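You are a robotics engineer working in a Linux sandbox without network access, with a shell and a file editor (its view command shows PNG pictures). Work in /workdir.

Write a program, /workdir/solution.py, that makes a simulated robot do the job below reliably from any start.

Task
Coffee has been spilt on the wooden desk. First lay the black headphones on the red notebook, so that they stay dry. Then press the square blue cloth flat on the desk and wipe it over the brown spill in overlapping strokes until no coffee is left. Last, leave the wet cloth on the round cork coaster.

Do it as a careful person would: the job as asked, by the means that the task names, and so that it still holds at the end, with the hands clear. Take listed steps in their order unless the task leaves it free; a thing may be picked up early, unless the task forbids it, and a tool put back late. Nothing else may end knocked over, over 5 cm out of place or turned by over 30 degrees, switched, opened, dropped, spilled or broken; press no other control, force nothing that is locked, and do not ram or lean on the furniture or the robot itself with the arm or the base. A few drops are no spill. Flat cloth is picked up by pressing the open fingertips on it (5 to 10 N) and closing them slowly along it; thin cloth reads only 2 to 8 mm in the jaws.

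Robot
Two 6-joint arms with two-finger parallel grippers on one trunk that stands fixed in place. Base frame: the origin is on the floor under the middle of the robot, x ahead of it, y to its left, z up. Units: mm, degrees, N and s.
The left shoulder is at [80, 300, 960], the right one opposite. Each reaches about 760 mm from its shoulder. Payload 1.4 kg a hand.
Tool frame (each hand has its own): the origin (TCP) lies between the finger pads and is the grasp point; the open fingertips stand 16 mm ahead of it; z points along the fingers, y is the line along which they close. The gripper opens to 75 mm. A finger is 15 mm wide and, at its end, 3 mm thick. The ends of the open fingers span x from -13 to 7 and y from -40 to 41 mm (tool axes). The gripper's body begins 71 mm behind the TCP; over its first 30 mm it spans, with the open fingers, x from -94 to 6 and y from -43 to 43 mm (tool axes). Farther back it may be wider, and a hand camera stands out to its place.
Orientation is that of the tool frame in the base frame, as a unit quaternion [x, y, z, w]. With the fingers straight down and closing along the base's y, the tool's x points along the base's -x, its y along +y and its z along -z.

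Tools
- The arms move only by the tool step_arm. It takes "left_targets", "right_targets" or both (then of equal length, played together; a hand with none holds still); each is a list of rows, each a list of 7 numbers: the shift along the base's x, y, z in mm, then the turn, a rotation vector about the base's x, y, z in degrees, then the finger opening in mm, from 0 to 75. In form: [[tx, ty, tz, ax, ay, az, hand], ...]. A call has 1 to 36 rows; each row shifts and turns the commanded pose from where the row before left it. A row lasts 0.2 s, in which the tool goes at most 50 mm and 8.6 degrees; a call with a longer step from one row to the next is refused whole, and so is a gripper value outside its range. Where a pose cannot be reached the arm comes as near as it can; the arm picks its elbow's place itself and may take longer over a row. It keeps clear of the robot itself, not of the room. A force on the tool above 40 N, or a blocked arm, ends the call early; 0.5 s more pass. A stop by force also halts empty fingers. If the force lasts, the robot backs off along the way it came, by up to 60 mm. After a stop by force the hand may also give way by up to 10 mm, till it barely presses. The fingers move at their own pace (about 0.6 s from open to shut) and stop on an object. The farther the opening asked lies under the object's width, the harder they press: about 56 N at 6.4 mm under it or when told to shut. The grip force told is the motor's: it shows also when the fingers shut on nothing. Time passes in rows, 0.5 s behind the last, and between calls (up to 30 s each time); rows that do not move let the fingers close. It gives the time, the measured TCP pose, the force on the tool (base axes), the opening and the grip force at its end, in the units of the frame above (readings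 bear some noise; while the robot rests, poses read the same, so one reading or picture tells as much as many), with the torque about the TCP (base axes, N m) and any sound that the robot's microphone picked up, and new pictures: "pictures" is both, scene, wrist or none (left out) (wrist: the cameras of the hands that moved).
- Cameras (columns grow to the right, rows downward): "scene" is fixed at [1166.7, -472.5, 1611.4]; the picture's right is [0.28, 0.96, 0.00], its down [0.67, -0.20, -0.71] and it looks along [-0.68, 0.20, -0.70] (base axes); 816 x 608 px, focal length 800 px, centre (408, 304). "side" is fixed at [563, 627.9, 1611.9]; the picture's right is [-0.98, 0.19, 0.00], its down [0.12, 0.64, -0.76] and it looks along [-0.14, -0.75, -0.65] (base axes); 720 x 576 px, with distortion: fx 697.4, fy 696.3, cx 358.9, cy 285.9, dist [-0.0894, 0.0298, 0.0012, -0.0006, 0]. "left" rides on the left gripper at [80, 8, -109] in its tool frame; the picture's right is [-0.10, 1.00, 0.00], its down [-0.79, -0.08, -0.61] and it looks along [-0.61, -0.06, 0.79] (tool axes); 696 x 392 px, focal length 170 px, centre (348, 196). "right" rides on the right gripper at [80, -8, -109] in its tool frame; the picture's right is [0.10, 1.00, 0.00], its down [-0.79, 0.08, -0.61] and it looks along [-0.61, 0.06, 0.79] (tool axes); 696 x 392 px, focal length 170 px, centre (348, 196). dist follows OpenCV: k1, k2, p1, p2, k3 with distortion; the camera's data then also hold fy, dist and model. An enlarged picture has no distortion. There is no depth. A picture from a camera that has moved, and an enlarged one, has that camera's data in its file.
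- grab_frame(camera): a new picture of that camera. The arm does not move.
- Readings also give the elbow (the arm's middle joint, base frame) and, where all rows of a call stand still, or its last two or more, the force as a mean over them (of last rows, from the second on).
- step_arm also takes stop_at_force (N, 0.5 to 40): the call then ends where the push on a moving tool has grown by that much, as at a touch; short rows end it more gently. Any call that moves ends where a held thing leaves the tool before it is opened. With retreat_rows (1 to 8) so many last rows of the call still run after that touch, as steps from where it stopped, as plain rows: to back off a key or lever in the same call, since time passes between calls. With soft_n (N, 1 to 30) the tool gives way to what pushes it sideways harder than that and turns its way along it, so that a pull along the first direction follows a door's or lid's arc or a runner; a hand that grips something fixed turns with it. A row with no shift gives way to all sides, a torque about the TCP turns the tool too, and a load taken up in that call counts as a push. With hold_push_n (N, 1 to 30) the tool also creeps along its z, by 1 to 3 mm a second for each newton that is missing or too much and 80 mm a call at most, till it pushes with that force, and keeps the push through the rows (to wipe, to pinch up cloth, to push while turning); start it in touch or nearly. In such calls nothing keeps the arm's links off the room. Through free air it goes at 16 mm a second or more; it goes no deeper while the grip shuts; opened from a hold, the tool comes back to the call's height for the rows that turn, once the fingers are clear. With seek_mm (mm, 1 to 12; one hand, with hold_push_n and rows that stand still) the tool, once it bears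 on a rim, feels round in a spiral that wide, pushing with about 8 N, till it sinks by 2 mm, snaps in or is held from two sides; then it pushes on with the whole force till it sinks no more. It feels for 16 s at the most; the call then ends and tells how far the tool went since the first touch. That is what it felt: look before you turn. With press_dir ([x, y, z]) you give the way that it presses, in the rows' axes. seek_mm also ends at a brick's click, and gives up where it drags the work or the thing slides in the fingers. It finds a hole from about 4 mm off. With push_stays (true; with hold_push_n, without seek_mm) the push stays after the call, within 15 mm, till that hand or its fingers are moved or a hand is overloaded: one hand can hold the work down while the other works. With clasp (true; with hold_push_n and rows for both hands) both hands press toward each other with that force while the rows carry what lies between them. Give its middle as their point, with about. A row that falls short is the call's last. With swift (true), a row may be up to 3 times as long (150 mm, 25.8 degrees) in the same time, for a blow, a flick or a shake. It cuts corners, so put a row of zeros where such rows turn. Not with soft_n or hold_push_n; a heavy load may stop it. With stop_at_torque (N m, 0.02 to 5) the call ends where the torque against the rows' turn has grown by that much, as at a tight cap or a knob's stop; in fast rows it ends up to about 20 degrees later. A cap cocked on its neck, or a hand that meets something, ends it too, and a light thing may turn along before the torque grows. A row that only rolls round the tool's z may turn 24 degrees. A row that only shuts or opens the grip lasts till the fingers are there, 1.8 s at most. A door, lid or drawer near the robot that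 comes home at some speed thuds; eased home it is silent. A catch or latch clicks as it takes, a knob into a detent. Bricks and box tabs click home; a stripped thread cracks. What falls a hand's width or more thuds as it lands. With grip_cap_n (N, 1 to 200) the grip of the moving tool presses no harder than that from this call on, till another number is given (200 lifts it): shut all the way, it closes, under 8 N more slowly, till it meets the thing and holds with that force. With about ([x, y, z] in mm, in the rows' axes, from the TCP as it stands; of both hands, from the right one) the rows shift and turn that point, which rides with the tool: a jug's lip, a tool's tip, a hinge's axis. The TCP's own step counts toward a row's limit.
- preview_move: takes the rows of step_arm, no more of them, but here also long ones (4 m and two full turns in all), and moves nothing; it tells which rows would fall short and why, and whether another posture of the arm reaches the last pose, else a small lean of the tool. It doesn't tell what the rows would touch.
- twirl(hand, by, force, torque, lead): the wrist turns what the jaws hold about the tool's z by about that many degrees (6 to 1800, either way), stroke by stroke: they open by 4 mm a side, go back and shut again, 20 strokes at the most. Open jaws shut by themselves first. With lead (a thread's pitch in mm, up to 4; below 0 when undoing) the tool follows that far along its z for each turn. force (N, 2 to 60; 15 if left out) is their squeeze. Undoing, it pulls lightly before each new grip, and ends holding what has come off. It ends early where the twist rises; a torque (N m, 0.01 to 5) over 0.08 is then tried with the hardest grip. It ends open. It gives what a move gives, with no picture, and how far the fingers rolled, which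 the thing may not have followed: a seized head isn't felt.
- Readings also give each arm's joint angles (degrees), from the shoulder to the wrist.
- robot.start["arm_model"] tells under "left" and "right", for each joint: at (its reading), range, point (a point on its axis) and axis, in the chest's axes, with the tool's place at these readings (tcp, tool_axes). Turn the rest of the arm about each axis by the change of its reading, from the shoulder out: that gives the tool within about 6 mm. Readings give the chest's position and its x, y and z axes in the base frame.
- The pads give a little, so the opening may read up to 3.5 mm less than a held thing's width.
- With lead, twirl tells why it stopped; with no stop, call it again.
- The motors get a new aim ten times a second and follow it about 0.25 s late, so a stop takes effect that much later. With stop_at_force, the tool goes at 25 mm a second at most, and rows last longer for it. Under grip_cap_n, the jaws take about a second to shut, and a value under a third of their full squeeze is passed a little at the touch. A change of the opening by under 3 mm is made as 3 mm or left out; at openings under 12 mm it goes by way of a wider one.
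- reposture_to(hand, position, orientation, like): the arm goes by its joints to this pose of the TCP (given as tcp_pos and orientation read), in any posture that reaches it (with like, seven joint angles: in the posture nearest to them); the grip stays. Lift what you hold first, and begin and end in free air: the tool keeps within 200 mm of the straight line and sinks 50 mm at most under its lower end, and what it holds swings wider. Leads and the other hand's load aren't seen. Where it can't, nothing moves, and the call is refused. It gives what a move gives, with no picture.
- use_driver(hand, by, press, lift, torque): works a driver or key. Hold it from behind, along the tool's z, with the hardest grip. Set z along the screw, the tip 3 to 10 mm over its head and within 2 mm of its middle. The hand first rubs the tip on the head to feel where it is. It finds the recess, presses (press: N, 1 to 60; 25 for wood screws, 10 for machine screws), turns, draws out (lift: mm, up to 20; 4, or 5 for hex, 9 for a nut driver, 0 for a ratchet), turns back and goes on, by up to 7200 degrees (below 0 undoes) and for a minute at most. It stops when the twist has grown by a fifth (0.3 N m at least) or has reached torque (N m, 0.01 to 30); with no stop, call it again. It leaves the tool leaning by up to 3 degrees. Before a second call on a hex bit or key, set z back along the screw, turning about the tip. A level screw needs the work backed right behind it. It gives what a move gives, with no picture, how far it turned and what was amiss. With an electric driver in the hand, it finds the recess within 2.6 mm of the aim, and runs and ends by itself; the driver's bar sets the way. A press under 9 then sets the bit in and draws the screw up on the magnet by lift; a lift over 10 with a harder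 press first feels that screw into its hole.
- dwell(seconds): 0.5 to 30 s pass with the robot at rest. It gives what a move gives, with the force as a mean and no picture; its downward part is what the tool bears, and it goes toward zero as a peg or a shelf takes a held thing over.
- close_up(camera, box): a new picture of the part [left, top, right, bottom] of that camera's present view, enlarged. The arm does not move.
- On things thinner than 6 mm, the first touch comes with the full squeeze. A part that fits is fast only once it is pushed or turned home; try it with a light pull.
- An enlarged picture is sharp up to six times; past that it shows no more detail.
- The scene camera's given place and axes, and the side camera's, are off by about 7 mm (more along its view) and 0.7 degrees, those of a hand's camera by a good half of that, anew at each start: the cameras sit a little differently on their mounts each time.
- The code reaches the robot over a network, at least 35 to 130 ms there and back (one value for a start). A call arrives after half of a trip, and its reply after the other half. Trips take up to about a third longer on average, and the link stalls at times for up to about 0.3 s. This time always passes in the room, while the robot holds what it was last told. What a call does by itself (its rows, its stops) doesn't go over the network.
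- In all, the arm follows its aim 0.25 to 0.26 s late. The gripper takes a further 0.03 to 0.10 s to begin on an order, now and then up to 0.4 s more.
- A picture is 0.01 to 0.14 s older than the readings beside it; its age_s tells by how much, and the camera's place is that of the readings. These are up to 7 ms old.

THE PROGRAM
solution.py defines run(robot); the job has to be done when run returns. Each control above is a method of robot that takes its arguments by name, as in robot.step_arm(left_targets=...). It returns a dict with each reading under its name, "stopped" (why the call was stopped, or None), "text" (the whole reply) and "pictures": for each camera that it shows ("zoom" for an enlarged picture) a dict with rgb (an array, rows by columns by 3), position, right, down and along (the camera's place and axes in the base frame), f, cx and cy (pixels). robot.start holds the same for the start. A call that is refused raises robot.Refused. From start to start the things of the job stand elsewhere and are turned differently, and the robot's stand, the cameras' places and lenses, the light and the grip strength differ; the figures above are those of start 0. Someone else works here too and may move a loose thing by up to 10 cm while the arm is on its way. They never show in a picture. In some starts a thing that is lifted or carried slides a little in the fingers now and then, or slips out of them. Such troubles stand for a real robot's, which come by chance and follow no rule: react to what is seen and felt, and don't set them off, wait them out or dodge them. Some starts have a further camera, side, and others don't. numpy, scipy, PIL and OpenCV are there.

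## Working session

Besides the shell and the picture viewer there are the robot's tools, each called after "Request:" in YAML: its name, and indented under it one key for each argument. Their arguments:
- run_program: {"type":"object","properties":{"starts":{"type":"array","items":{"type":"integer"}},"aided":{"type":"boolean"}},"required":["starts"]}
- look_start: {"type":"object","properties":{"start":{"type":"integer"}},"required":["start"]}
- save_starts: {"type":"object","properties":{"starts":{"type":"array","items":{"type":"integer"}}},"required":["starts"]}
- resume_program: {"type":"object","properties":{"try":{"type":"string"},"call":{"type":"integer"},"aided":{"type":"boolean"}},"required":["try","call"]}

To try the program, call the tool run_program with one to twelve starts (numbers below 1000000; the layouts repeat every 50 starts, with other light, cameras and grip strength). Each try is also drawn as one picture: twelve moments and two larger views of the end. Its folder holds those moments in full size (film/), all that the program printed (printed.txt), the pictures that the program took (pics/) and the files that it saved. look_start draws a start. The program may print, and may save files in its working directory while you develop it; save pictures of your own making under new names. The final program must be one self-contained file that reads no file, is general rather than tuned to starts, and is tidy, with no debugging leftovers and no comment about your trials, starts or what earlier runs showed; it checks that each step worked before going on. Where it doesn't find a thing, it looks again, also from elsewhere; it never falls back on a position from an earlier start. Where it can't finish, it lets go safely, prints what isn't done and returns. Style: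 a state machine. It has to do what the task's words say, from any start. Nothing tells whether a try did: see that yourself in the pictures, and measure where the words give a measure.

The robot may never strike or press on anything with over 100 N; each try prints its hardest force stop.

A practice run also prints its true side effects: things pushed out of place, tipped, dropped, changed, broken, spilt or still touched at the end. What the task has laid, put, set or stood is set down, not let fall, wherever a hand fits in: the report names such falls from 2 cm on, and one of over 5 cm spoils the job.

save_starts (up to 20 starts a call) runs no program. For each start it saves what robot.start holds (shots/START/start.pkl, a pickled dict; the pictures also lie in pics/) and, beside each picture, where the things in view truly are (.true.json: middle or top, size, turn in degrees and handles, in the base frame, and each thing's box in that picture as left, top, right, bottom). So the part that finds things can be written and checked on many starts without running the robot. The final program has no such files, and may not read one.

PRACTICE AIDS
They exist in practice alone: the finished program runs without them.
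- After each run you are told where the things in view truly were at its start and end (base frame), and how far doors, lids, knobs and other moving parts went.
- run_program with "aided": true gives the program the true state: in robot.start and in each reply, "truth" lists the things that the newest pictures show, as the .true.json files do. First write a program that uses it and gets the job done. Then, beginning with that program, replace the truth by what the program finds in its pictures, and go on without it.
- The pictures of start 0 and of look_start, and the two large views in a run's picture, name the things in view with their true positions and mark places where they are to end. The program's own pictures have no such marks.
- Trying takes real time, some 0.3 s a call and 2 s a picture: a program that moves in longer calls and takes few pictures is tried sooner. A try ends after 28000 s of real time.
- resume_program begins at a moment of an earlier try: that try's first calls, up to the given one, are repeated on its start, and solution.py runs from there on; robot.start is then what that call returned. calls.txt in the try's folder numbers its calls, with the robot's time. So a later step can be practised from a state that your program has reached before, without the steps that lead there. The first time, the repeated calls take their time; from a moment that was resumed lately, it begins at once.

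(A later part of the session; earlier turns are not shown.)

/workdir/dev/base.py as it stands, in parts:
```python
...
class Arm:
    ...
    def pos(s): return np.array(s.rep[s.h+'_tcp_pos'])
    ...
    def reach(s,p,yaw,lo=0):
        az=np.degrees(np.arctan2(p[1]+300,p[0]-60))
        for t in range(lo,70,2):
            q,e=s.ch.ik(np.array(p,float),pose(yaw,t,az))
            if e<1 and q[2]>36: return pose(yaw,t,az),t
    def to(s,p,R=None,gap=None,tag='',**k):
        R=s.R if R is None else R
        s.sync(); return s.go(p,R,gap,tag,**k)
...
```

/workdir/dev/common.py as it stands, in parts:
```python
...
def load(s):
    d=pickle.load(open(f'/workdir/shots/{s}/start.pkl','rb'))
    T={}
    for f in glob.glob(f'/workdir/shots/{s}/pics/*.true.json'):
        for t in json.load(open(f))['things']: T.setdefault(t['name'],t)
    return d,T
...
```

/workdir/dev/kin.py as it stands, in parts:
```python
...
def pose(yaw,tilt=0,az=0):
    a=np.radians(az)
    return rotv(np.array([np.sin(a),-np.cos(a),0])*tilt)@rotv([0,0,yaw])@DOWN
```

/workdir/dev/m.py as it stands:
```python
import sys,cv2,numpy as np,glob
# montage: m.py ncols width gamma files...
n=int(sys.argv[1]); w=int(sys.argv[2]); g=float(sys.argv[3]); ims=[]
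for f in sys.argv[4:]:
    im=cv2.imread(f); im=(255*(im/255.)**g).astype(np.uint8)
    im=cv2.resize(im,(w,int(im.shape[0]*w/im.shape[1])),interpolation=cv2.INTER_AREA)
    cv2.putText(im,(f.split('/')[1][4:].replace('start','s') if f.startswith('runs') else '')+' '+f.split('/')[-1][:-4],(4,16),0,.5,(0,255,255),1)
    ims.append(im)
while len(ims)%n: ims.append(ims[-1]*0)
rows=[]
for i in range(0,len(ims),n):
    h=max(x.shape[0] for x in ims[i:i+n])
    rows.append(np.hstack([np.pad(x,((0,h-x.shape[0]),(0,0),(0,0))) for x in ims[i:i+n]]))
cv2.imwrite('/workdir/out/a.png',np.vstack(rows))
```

View /workdir/start0/pics/000_scene.png

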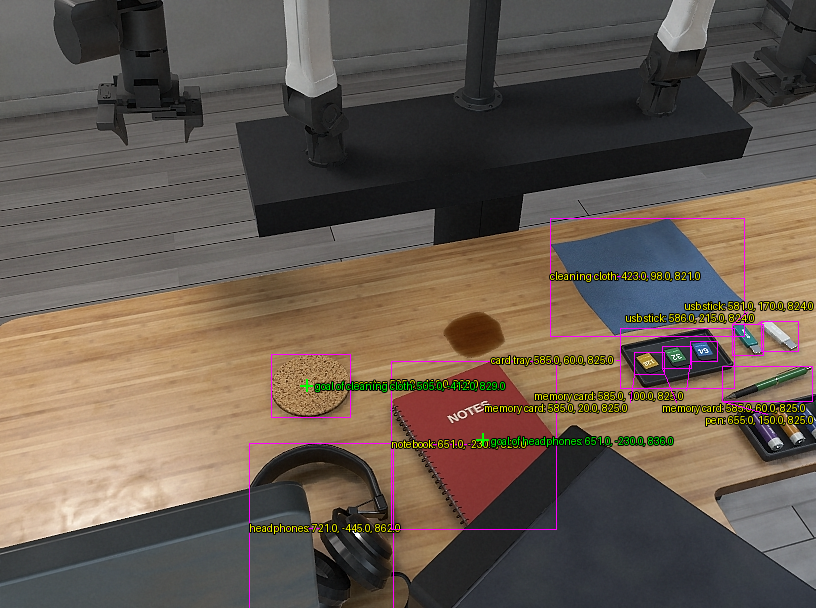

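```bash
cd /workdir; python dev/m.py 5 400 1 $(for i in $(seq 0 29); do echo shots/$i/pics/000_scene.png; done); cat shots/0/pics/000_scene.true.json | head -c 3000
```

```text
{"time_s": 0.0, "things": [{"name": "headphones", "centre": [721.0, -445.0, 862.0], "size": [160.0, 204.0, 83.0], "yaw": -90.0, "tilt": 3, "foot_top_z": [814.0, 910.0], "box": [249, 443, 393, 608]}, {"name": "notebook", "centre": [651.0, -230.0, 826.0], "size": [155.0, 210.0, 13.0], "yaw": 101.0, "tilt": 0, "foot_top_z": [820.0, 833.0], "box": [391, 361, 556, 529]}, {"name": "cleaning cloth", "centre": [423.0, 98.0, 821.0], "corners": [[525.0, 1.0, 821.0], [512.0, 208.0, 822.0], [313.0, 198.0, 821.0], [326.0, -9.0, 821.0]], "top_z": 822.0, "own_corners": [[313.0, 198.0, 821.0], [326.0, -9.0, 821.0], [525.0, 1.0, 821.0], [512.0, 208.0, 822.0]], "lies_open": 1.0, "box": [550, 218, 744, 336]}, {"name": "coaster", "centre": [505.0, -412.0, 823.0], "size": [100.0, 100.0, 6.0], "yaw": -52.0, "tilt": 0, "foot_top_z": [820.0, 826.0], "box": [271, 354, 350, 417]}, {"name": "usb stick", "centre": [586.0, 215.0, 824.0], "size": [17.0, 53.0, 8.0], "yaw": -78.0, "tilt": 0, "foot_top_z": [820.0, 828.0], "box": [761, 321, 798, 351]}, {"name": "usb stick", "centre": [581.0, 170.0, 824.0], "size": [17.0, 53.0, 8.0], "yaw": -90.0, "tilt": 0, "foot_top_z": [820.0, 828.0], "box": [732, 324, 763, 355]}, {"name": "memory card", "centre": [585.0, 100.0, 825.0], "size": [24.0, 32.0, 2.0], "yaw": -96.0, "tilt": 0, "foot_top_z": [824.0, 826.0], "box": [690, 341, 717, 361]}, {"name": "memory card", "centre": [585.0, 60.0, 825.0], "size": [24.0, 32.0, 2.0], "yaw": -89.0, "tilt": 0, "foot_top_z": [824.0, 826.0], "box": [662, 346, 691, 368]}, {"name": "card tray", "centre": [585.0, 60.0, 825.0], "size": [130.0, 70.0, 10.0], "yaw":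 -90.0, "tilt": 0, "foot_top_z": [820.0, 830.0], "box": [620, 328, 734, 388]}, {"name": "pen", "centre": [655.0, 150.0, 825.0], "size": [142.0, 12.0, 10.0], "yaw": -83.0, "tilt": 0, "foot_top_z": [820.0, 830.0], "box": [722, 366, 812, 401]}, {"name": "spare windscreen", "centre": [705.0, 260.0, 868.0], "size": [64.0, 61.0, 95.0], "yaw": -90.0, "tilt": 0, "foot_top_z": [820.0, 915.0]}, {"name": "memory card", "centre": [585.0, 20.0, 825.0], "size": [24.0, 32.0, 2.0], "yaw": -82.0, "tilt": 0, "foot_top_z": [824.0, 826.0], "box": [634, 352, 664, 374]}]}
```

View /workdir/out/a.png

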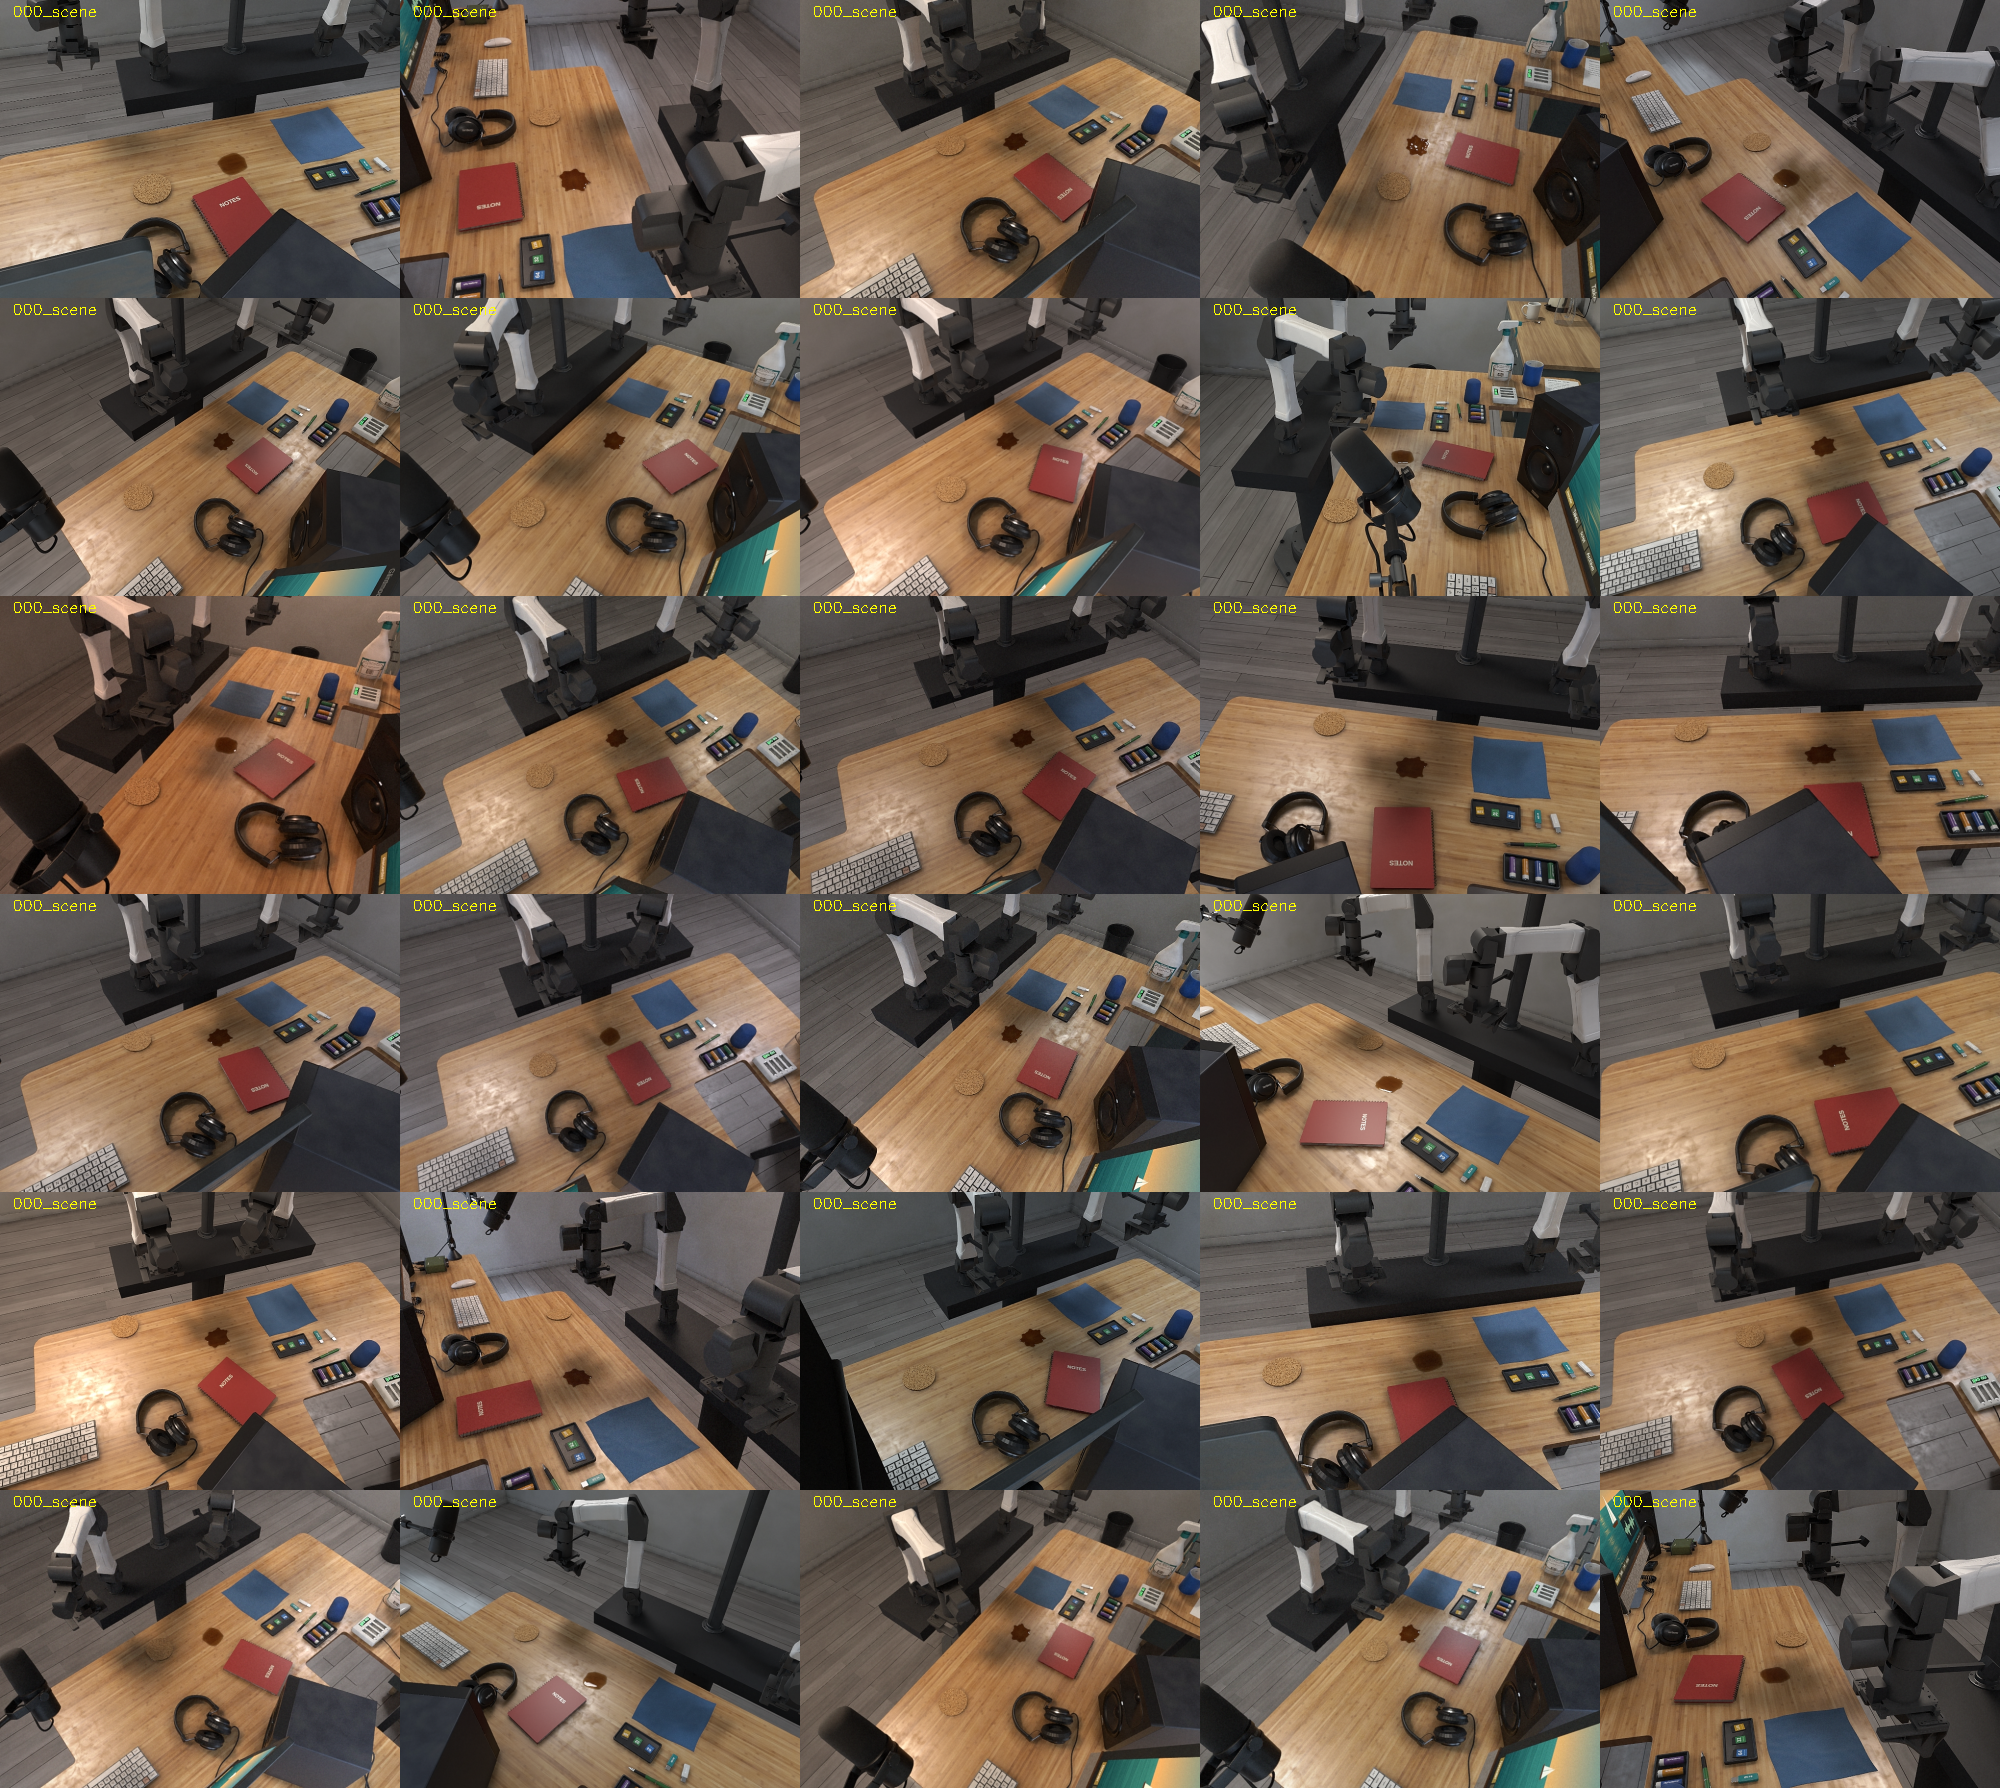

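```bash
cd /workdir; ls runs/005_start21/pics runs/004_start23/pics | grep png | tr '\n' ' '; python dev/m.py 3 696 0.8 runs/005_start21/pics/*_right.png | head; cat dev/e3.py | head -60
```

```text
000_left.png 000_right.png 000_scene.png 000_side.png 002_right.png 005_right.png 005_scene.png 007_right.png 007_scene.png 008_right.png 008_scene.png 009_right.png 009_scene.png 010_right.png 010_scene.png 011_right.png 011_scene.png 012_zoom.png 013_right.png 013_scene.png 016_right.png 016_scene.png 017_zoom.png 000_left.png 000_right.png 000_scene.png 000_side.png 001_right.png 002_right.png 004_right.png 004_scene.png 005_right.png 005_scene.png 006_right.png 006_scene.png 007_right.png 007_scene.png 008_scene.png 009_scene.png 010_scene.png 011_scene.png 012_scene.png 013_scene.png 014_right.png 014_scene.png 017_scene.png 018_zoom.png import sys
def cl(T):
    c=T.get('cleaning cloth'); print('    cloth',c['centre'],c.get('top_z'),c.get('lies_open'),np.array(c['own_corners']).astype(int).tolist())
def hpp(T):
    h=T['headphones']; print('    hp',h['centre'],h['yaw'],h['tilt'],h['foot_top_z'])
def phones(robot,a,T,yaw):
    hp=np.array(T['headphones']['centre']); nb=np.array(T['notebook']['centre'])
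    g=hp+[-96,0,-4]
    R,t=a.reach(g+[0,0,25],yaw-5); print('tilt',t)
    a.to(g-R[:,2]*70,R,tag='above',pictures='wrist')
    a.to(g,R,tag='down',step=15,pictures='wrist')
    a.go(a.p,gap=0,tag='close',n=10,pictures='both'); hpp(T)
    a.to(g+[0,0,25],R,tag='lift',step=8,pictures='both'); hpp(T)
    az=np.arctan2(nb[1]+300,nb[0]-60)
    p=np.r_[nb[:2]-115*np.array([np.cos(az),np.sin(az)]),g[2]+13]
    R2,t=a.reach(p+[0,0,15],yaw-5+np.degrees(az)); print('tilt',t)
    a.to(p+[0,0,15],R2,tag='carry',step=20,pictures='both'); hpp(T)
    a.to(p+[0,0,-15],R2,tag='lower',step=5,pictures='both'); hpp(T)
    for gp in (10,14,18,22,28,40):
        a.go(a.p,gap=gp,n=2,tag='open',pictures='scene'); hpp(T)
    a.to(a.pos()-R2[:,2]*70,R2,gap=60,tag='up',step=15,pictures='both'); hpp(T)
    robot.dwell(seconds=5); a.note(robot.grab_frame(camera='scene')); hpp(T)
    a.zoom('scene',nb,130)
def wipe(robot,a,T):
    c=np.array(T['cleaning cloth']['centre']); sp=np.array([430,-125,820.])
    a.zoom('scene',sp,50)
    g=np.r_[c[:2]+[0,-30],836]
    R,t=a.reach(g+[0,0,20],55); print('tilt',t)
    a.to([300,-100,950],pose(40),tag='via')
    a.to(g+[0,0,20],R,tag='above')
    a.to(g+[0,0,3],R,tag='near',step=10)
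    a.go(a.p,n=6,tag='press',hold_push_n=6,press_dir=[0,0,-1])
    z=a.pos()[2]
    a.to([345,10,z],pose(0),step=15,tag='slide',hold_push_n=6,press_dir=[0,0,-1],pictures='both'); cl(T)
    for x,y in [(345,-125),(395,-125),(430,-125)]:
        a.p=a.pos()
        a.run(a.rows([x,10,z],step=15)+a.rows([x,y,z],step=15)+a.rows([x,40,z],step=15),tag='stroke',hold_push_n=6,press_dir=[0,0,-1],pictures='both'); cl(T)
        a.zoom('scene',sp,50)
def run(robot):
    a=Arm(robot,'right'); T=a.truth
    nb=T['notebook']['centre']
    if nb[0]==714: phones(robot,a,T,90)
    elif nb[0]==666: phones(robot,a,T,90)
    else: wipe(robot,a,T)
```

View /workdir/out/a.png

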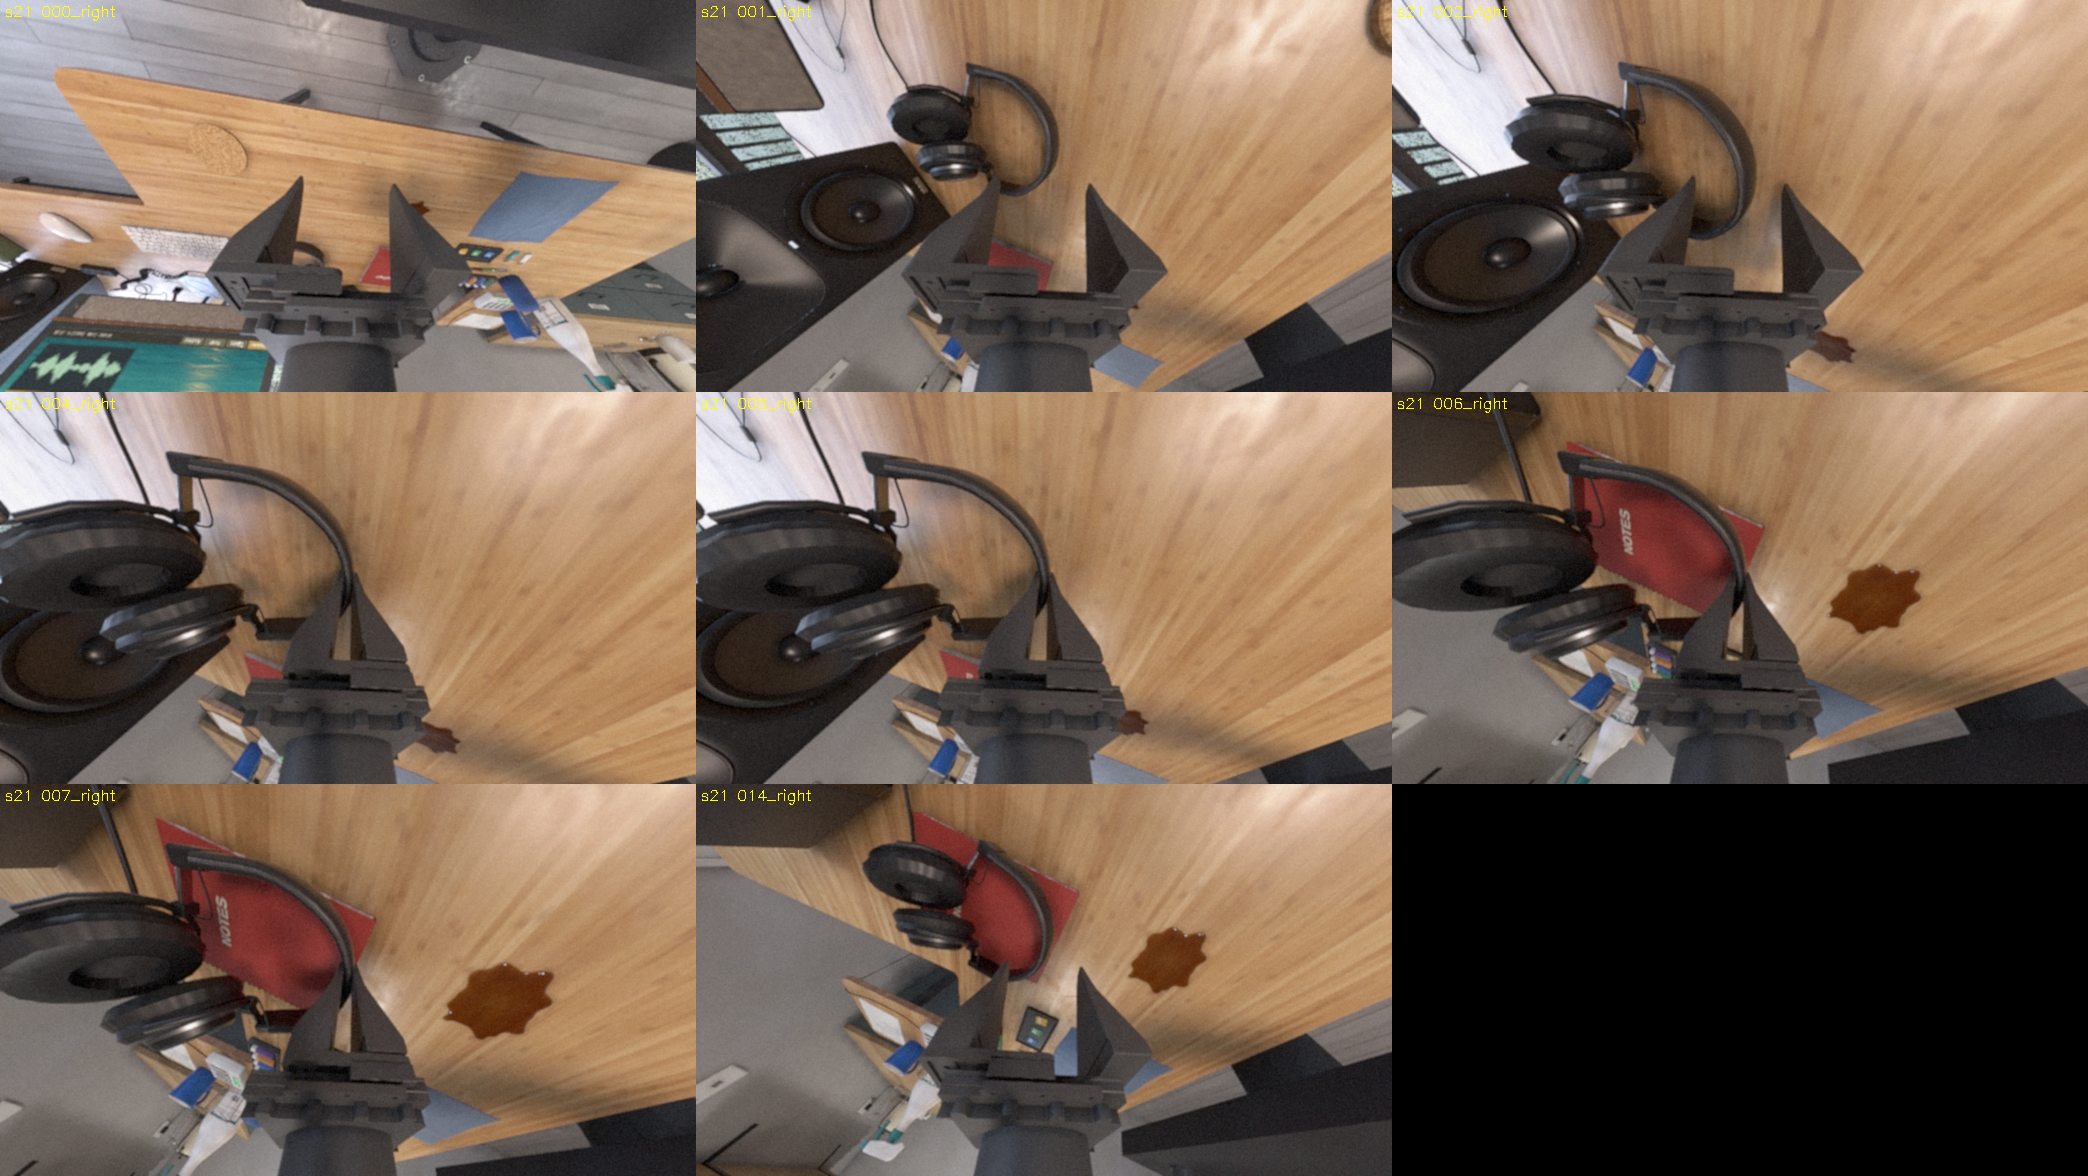

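```bash
cd /workdir/dev; cat > t.py <<'E'
from common import *; from kin import *
np.set_printoptions(suppress=True,precision=2,linewidth=150)
acc=[]
for s in range(30):
    d,T=load(s); p=d['pictures']['right']; R=Rot.from_quat(d['right_orientation']).as_matrix()
    sc=d['pictures']['scene']
    print(s,p['rgb'].shape,round(p['f']),p['cx'],p['cy'],p.get('dist'),R.T@(p['position']-d['right_tcp_pos']),R.T@p['along'],'| scene',sc['rgb'].shape,round(sc['f']),sc.get('dist') is not None,np.array(d['left_tcp_pos']).round(),np.array(d['right_tcp_pos']).round())
print(list(p.keys()))
E
python t.py; cd ..; python dev/m.py 6 330 0.8 $(for i in $(seq 0 17); do echo shots/$i/pics/000_right.png; done)
```

```text
0 (392, 696, 3) 170 348.0 196.0 None [  80.12   -8.26 -107.99] [-0.61  0.06  0.79] | scene (608, 816, 3) 800 False [ 306.  300. 1014.] [ 182. -524. 1011.]
1 (392, 696, 3) 170 348.0 196.0 None [  79.62   -7.62 -107.94] [-0.61  0.06  0.79] | scene (608, 816, 3) 835 False [ 306.  297. 1016.] [ 186. -529. 1014.]
2 (392, 696, 3) 170 348.0 196.0 None [  79.17   -6.94 -107.88] [-0.61  0.06  0.79] | scene (608, 816, 3) 608 False [ 268.   43. 1017.] [ 324. -275. 1016.]
3 (392, 696, 3) 170 348.0 196.0 None [  80.67   -8.68 -107.85] [-0.61  0.06  0.79] | scene (608, 816, 3) 642 False [ 306.  298. 1015.] [ 210. -515. 1014.]
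4 (392, 696, 3) 170 348.0 196.0 None [  79.57   -8.29 -108.43] [-0.61  0.06  0.79] | scene (608, 816, 3) 664 False [ 269.   39. 1017.] [ 287. -270. 1015.]
5 (392, 696, 3) 170 348.0 196.0 None [  79.38   -8.08 -108.52] [-0.61  0.06  0.79] | scene (608, 816, 3) 542 False [ 308.  298. 1011.] [ 263. -346. 1011.]
6 (392, 696, 3) 170 348.0 196.0 None [  80.81   -7.27 -108.05] [-0.61  0.06  0.79] | scene (608, 816, 3) 603 False [ 306.  303. 1014.] [ 158. -538. 1014.]
7 (392, 696, 3) 170 348.0 196.0 None [  79.67   -7.85 -108.37] [-0.61  0.06  0.79] | scene (608, 816, 3) 578 False [ 306.  302. 1015.] [ 277. -282. 1015.]
8 (392, 696, 3) 170 348.0 196.0 None [  79.65   -8.29 -108.39] [-0.61  0.06  0.79] | scene (608, 816, 3) 835 False [ 305.  302. 1015.] [ 268. -413. 1015.]
9 (392, 696, 3) 170 348.0 196.0 None [  81.03   -7.13 -108.14] [-0.61  0.06  0.79] | scene (608, 816, 3) 632 False [ 306.  299. 1016.] [ 326. -295. 1015.]
10 (392, 696, 3) 170 348.0 196.0 None [  79.78   -6.97 -108.24] [-0.61  0.06  0.79] | scene (608, 816, 3) 640 False [ 306.  302. 1015.] [ 288. -386. 1015.]
11 (392, 696, 3) 170 348.0 196.0 None [  79.9    -7.35 -108.75] [-0.61  0.06  0.79] | scene (608, 816, 3) 553 False [ 308.  300. 1015.] [ 279. -278. 1015.]
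12 (392, 696, 3) 170 348.0 196.0 None [  79.73   -7.63 -108.36] [-0.61  0.06  0.79] | scene (608, 816, 3) 602 False [ 306.  300. 1016.] [ 326. -331. 1016.]
13 (392, 696, 3) 170 348.0 196.0 None [  80.25   -7.25 -107.91] [-0.61  0.06  0.79] | scene (608, 816, 3) 784 False [ 306.  300. 1014.] [ 290. -322. 1015.]
14 (392, 696, 3) 170 348.0 196.0 None [  79.9    -7.45 -108.25] [-0.61  0.06  0.79] | scene (608, 816, 3) 750 False [ 308.  300. 1016.] [ 285. -272. 1015.]
15 (392, 696, 3) 170 348.0 196.0 None [  80.65   -8.53 -108.08] [-0.61  0.06  0.79] | scene (608, 816, 3) 618 False [ 306.  300. 1014.] [ 268. -289. 1014.]
16 (392, 696, 3) 170 348.0 196.0 None [  80.75   -7.95 -108.34] [-0.61  0.06  0.79] | scene (608, 816, 3) 565 False [ 268.   45. 1016.] [ 279. -279. 1015.]
17 (392, 696, 3) 170 348.0 196.0 None [  81.18   -7.91 -107.85] [-0.61  0.06  0.79] | scene (608, 816, 3) 554 False [ 306.  300. 1015.] [ 275. -284. 1015.]
18 (392, 696, 3) 170 348.0 196.0 None [  81.04   -7.59 -107.9 ] [-0.61  0.06  0.79] | scene (608, 816, 3) 669 False [ 268.   39. 1017.] [ 206. -516. 1014.]
19 (392, 696, 3) 170 348.0 196.0 None [  79.3    -7.69 -108.51] [-0.61  0.06  0.79] | scene (608, 816, 3) 733 False [ 304.  299. 1015.] [ 258. -298. 1015.]
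20 (392, 696, 3) 170 348.0 196.0 None [  80.5    -7.97 -108.13] [-0.61  0.06  0.79] | scene (608, 816, 3) 603 False [ 271.   40. 1016.] [ 278. -278. 1015.]
21 (392, 696, 3) 170 348.0 196.0 None [  80.97   -8.42 -108.13] [-0.61  0.06  0.79] | scene (608, 816, 3) 709 False [ 306.  300. 1016.] [ 296. -351. 1015.]
22 (392, 696, 3) 170 348.0 196.0 None [  80.36   -8.71 -107.92] [-0.61  0.06  0.79] | scene (608, 816, 3) 634 False [ 306.  302. 1016.] [ 318. -347. 1015.]
23 (392, 696, 3) 170 348.0 196.0 None [  79.93   -7.23 -108.45] [-0.61  0.06  0.79] | scene (608, 816, 3) 835 False [ 306.  298. 1015.] [ 254. -300. 1015.]
24 (392, 696, 3) 170 348.0 196.0 None [  79.49   -7.48 -108.23] [-0.61  0.06  0.79] | scene (608, 816, 3) 644 False [ 306.  303. 1015.] [ 313. -377. 1016.]
25 (392, 696, 3) 170 348.0 196.0 None [  80.4    -8.16 -108.46] [-0.61  0.06  0.79] | scene (608, 816, 3) 752 False [ 269.   33. 1015.] [ 209. -511. 1016.]
26 (392, 696, 3) 170 348.0 196.0 None [  80.42   -7.63 -108.48] [-0.61  0.06  0.79] | scene (608, 816, 3) 657 False [ 305.  300. 1014.] [ 159. -536. 1013.]
27 (392, 696, 3) 170 348.0 196.0 None [  79.54   -8.06 -108.28] [-0.61  0.06  0.79] | scene (608, 816, 3) 535 False [ 306.  300. 1016.] [ 306. -404. 1016.]
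28 (392, 696, 3) 170 348.0 196.0 None [  80.17   -6.9  -108.47] [-0.61  0.06  0.79] | scene (608, 816, 3) 566 False [ 304.  298. 1015.] [ 332. -304. 1015.]
29 (392, 696, 3) 170 348.0 196.0 None [  79.64   -7.07 -108.26] [-0.61  0.06  0.79] | scene (608, 816, 3) 835 False [ 305.  300. 1014.] [ 279. -316. 1015.]
['position', 'right', 'down', 'along', 'f', 'cx', 'cy', 'age_s', 'rgb']
```

View /workdir/out/a.png

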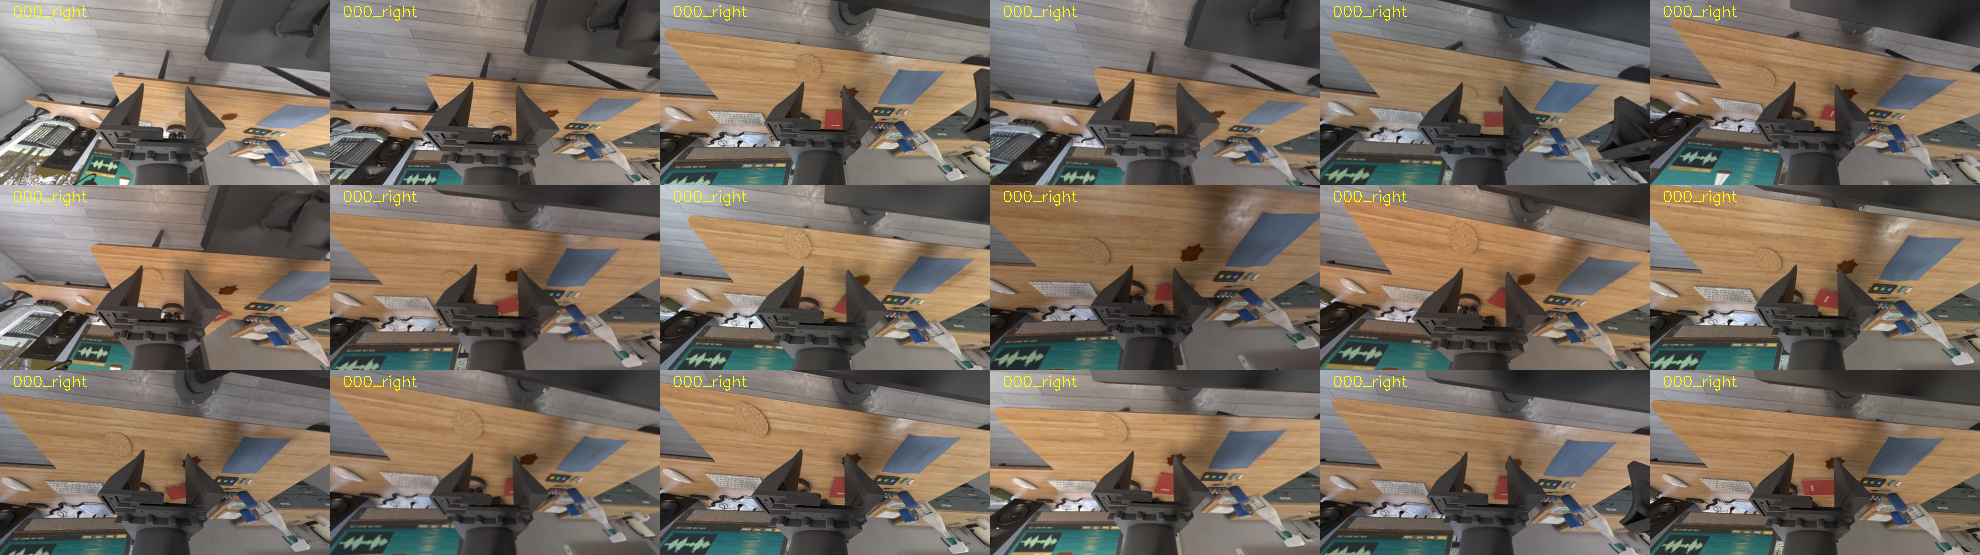

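```bash
cd /workdir/dev; cat > e5.py <<'E'
import json
def zoom_on(robot,pic,cam,P):
    d=np.array(P,float)-pic['position']; z=d@pic['along']
    u=pic['cx']+pic['f']*(d@pic['right'])/z; v=pic['cy']+pic['f']*(d@pic['down'])/z
    H,W=pic['rgb'].shape[:2]
    b=[max(0,u.min()),max(0,v.min()),min(W,u.max()),min(H,v.max())]
    return robot.close_up(camera=cam,box=[int(x) for x in b])
def box(x0,x1,y0,y1): return [[x,y,820] for x in(x0,x1) for y in(y0,y1)]
def run(robot):
    Arm.log=lambda s,t:None
    a=Arm(robot,'right'); l=Arm(robot,'left')
    l.to([170,480,1060],pose(0))
    r=a.to([190,-480,1060],pose(0),pictures='scene'); sc=r['pictures']['scene']
    zoom_on(robot,sc,'scene',box(220,600,-700,-440))
    zoom_on(robot,sc,'scene',box(220,600,-500,-240))
    r=a.to([360,-470,1070],pose(0,12,0),pictures='wrist')
    robot.close_up(camera='right',box=[174,0,522,196])
    a.to([430,-330,1020],pose(-90),pictures='both')
    a.to([430,-100,1020],pose(-60),pictures='wrist')
    hp=np.array(a.truth['headphones']['centre']); g=hp+[-96,0,-10]
    R,t=a.reach(g+[0,0,10],-90); print('tilt',t,a.reach(g+[0,0,10],90)[1])
    a.to([430,-330,1020],pose(-90))
    a.to(g-R[:,2]*90,R,pictures='both')
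    print(a.pos()-a.p)
    json.dump(a.truth,open('truth.json','w'))
E
cat kin.py base.py e5.py > ../solution.py
```

```text
(no output)
```

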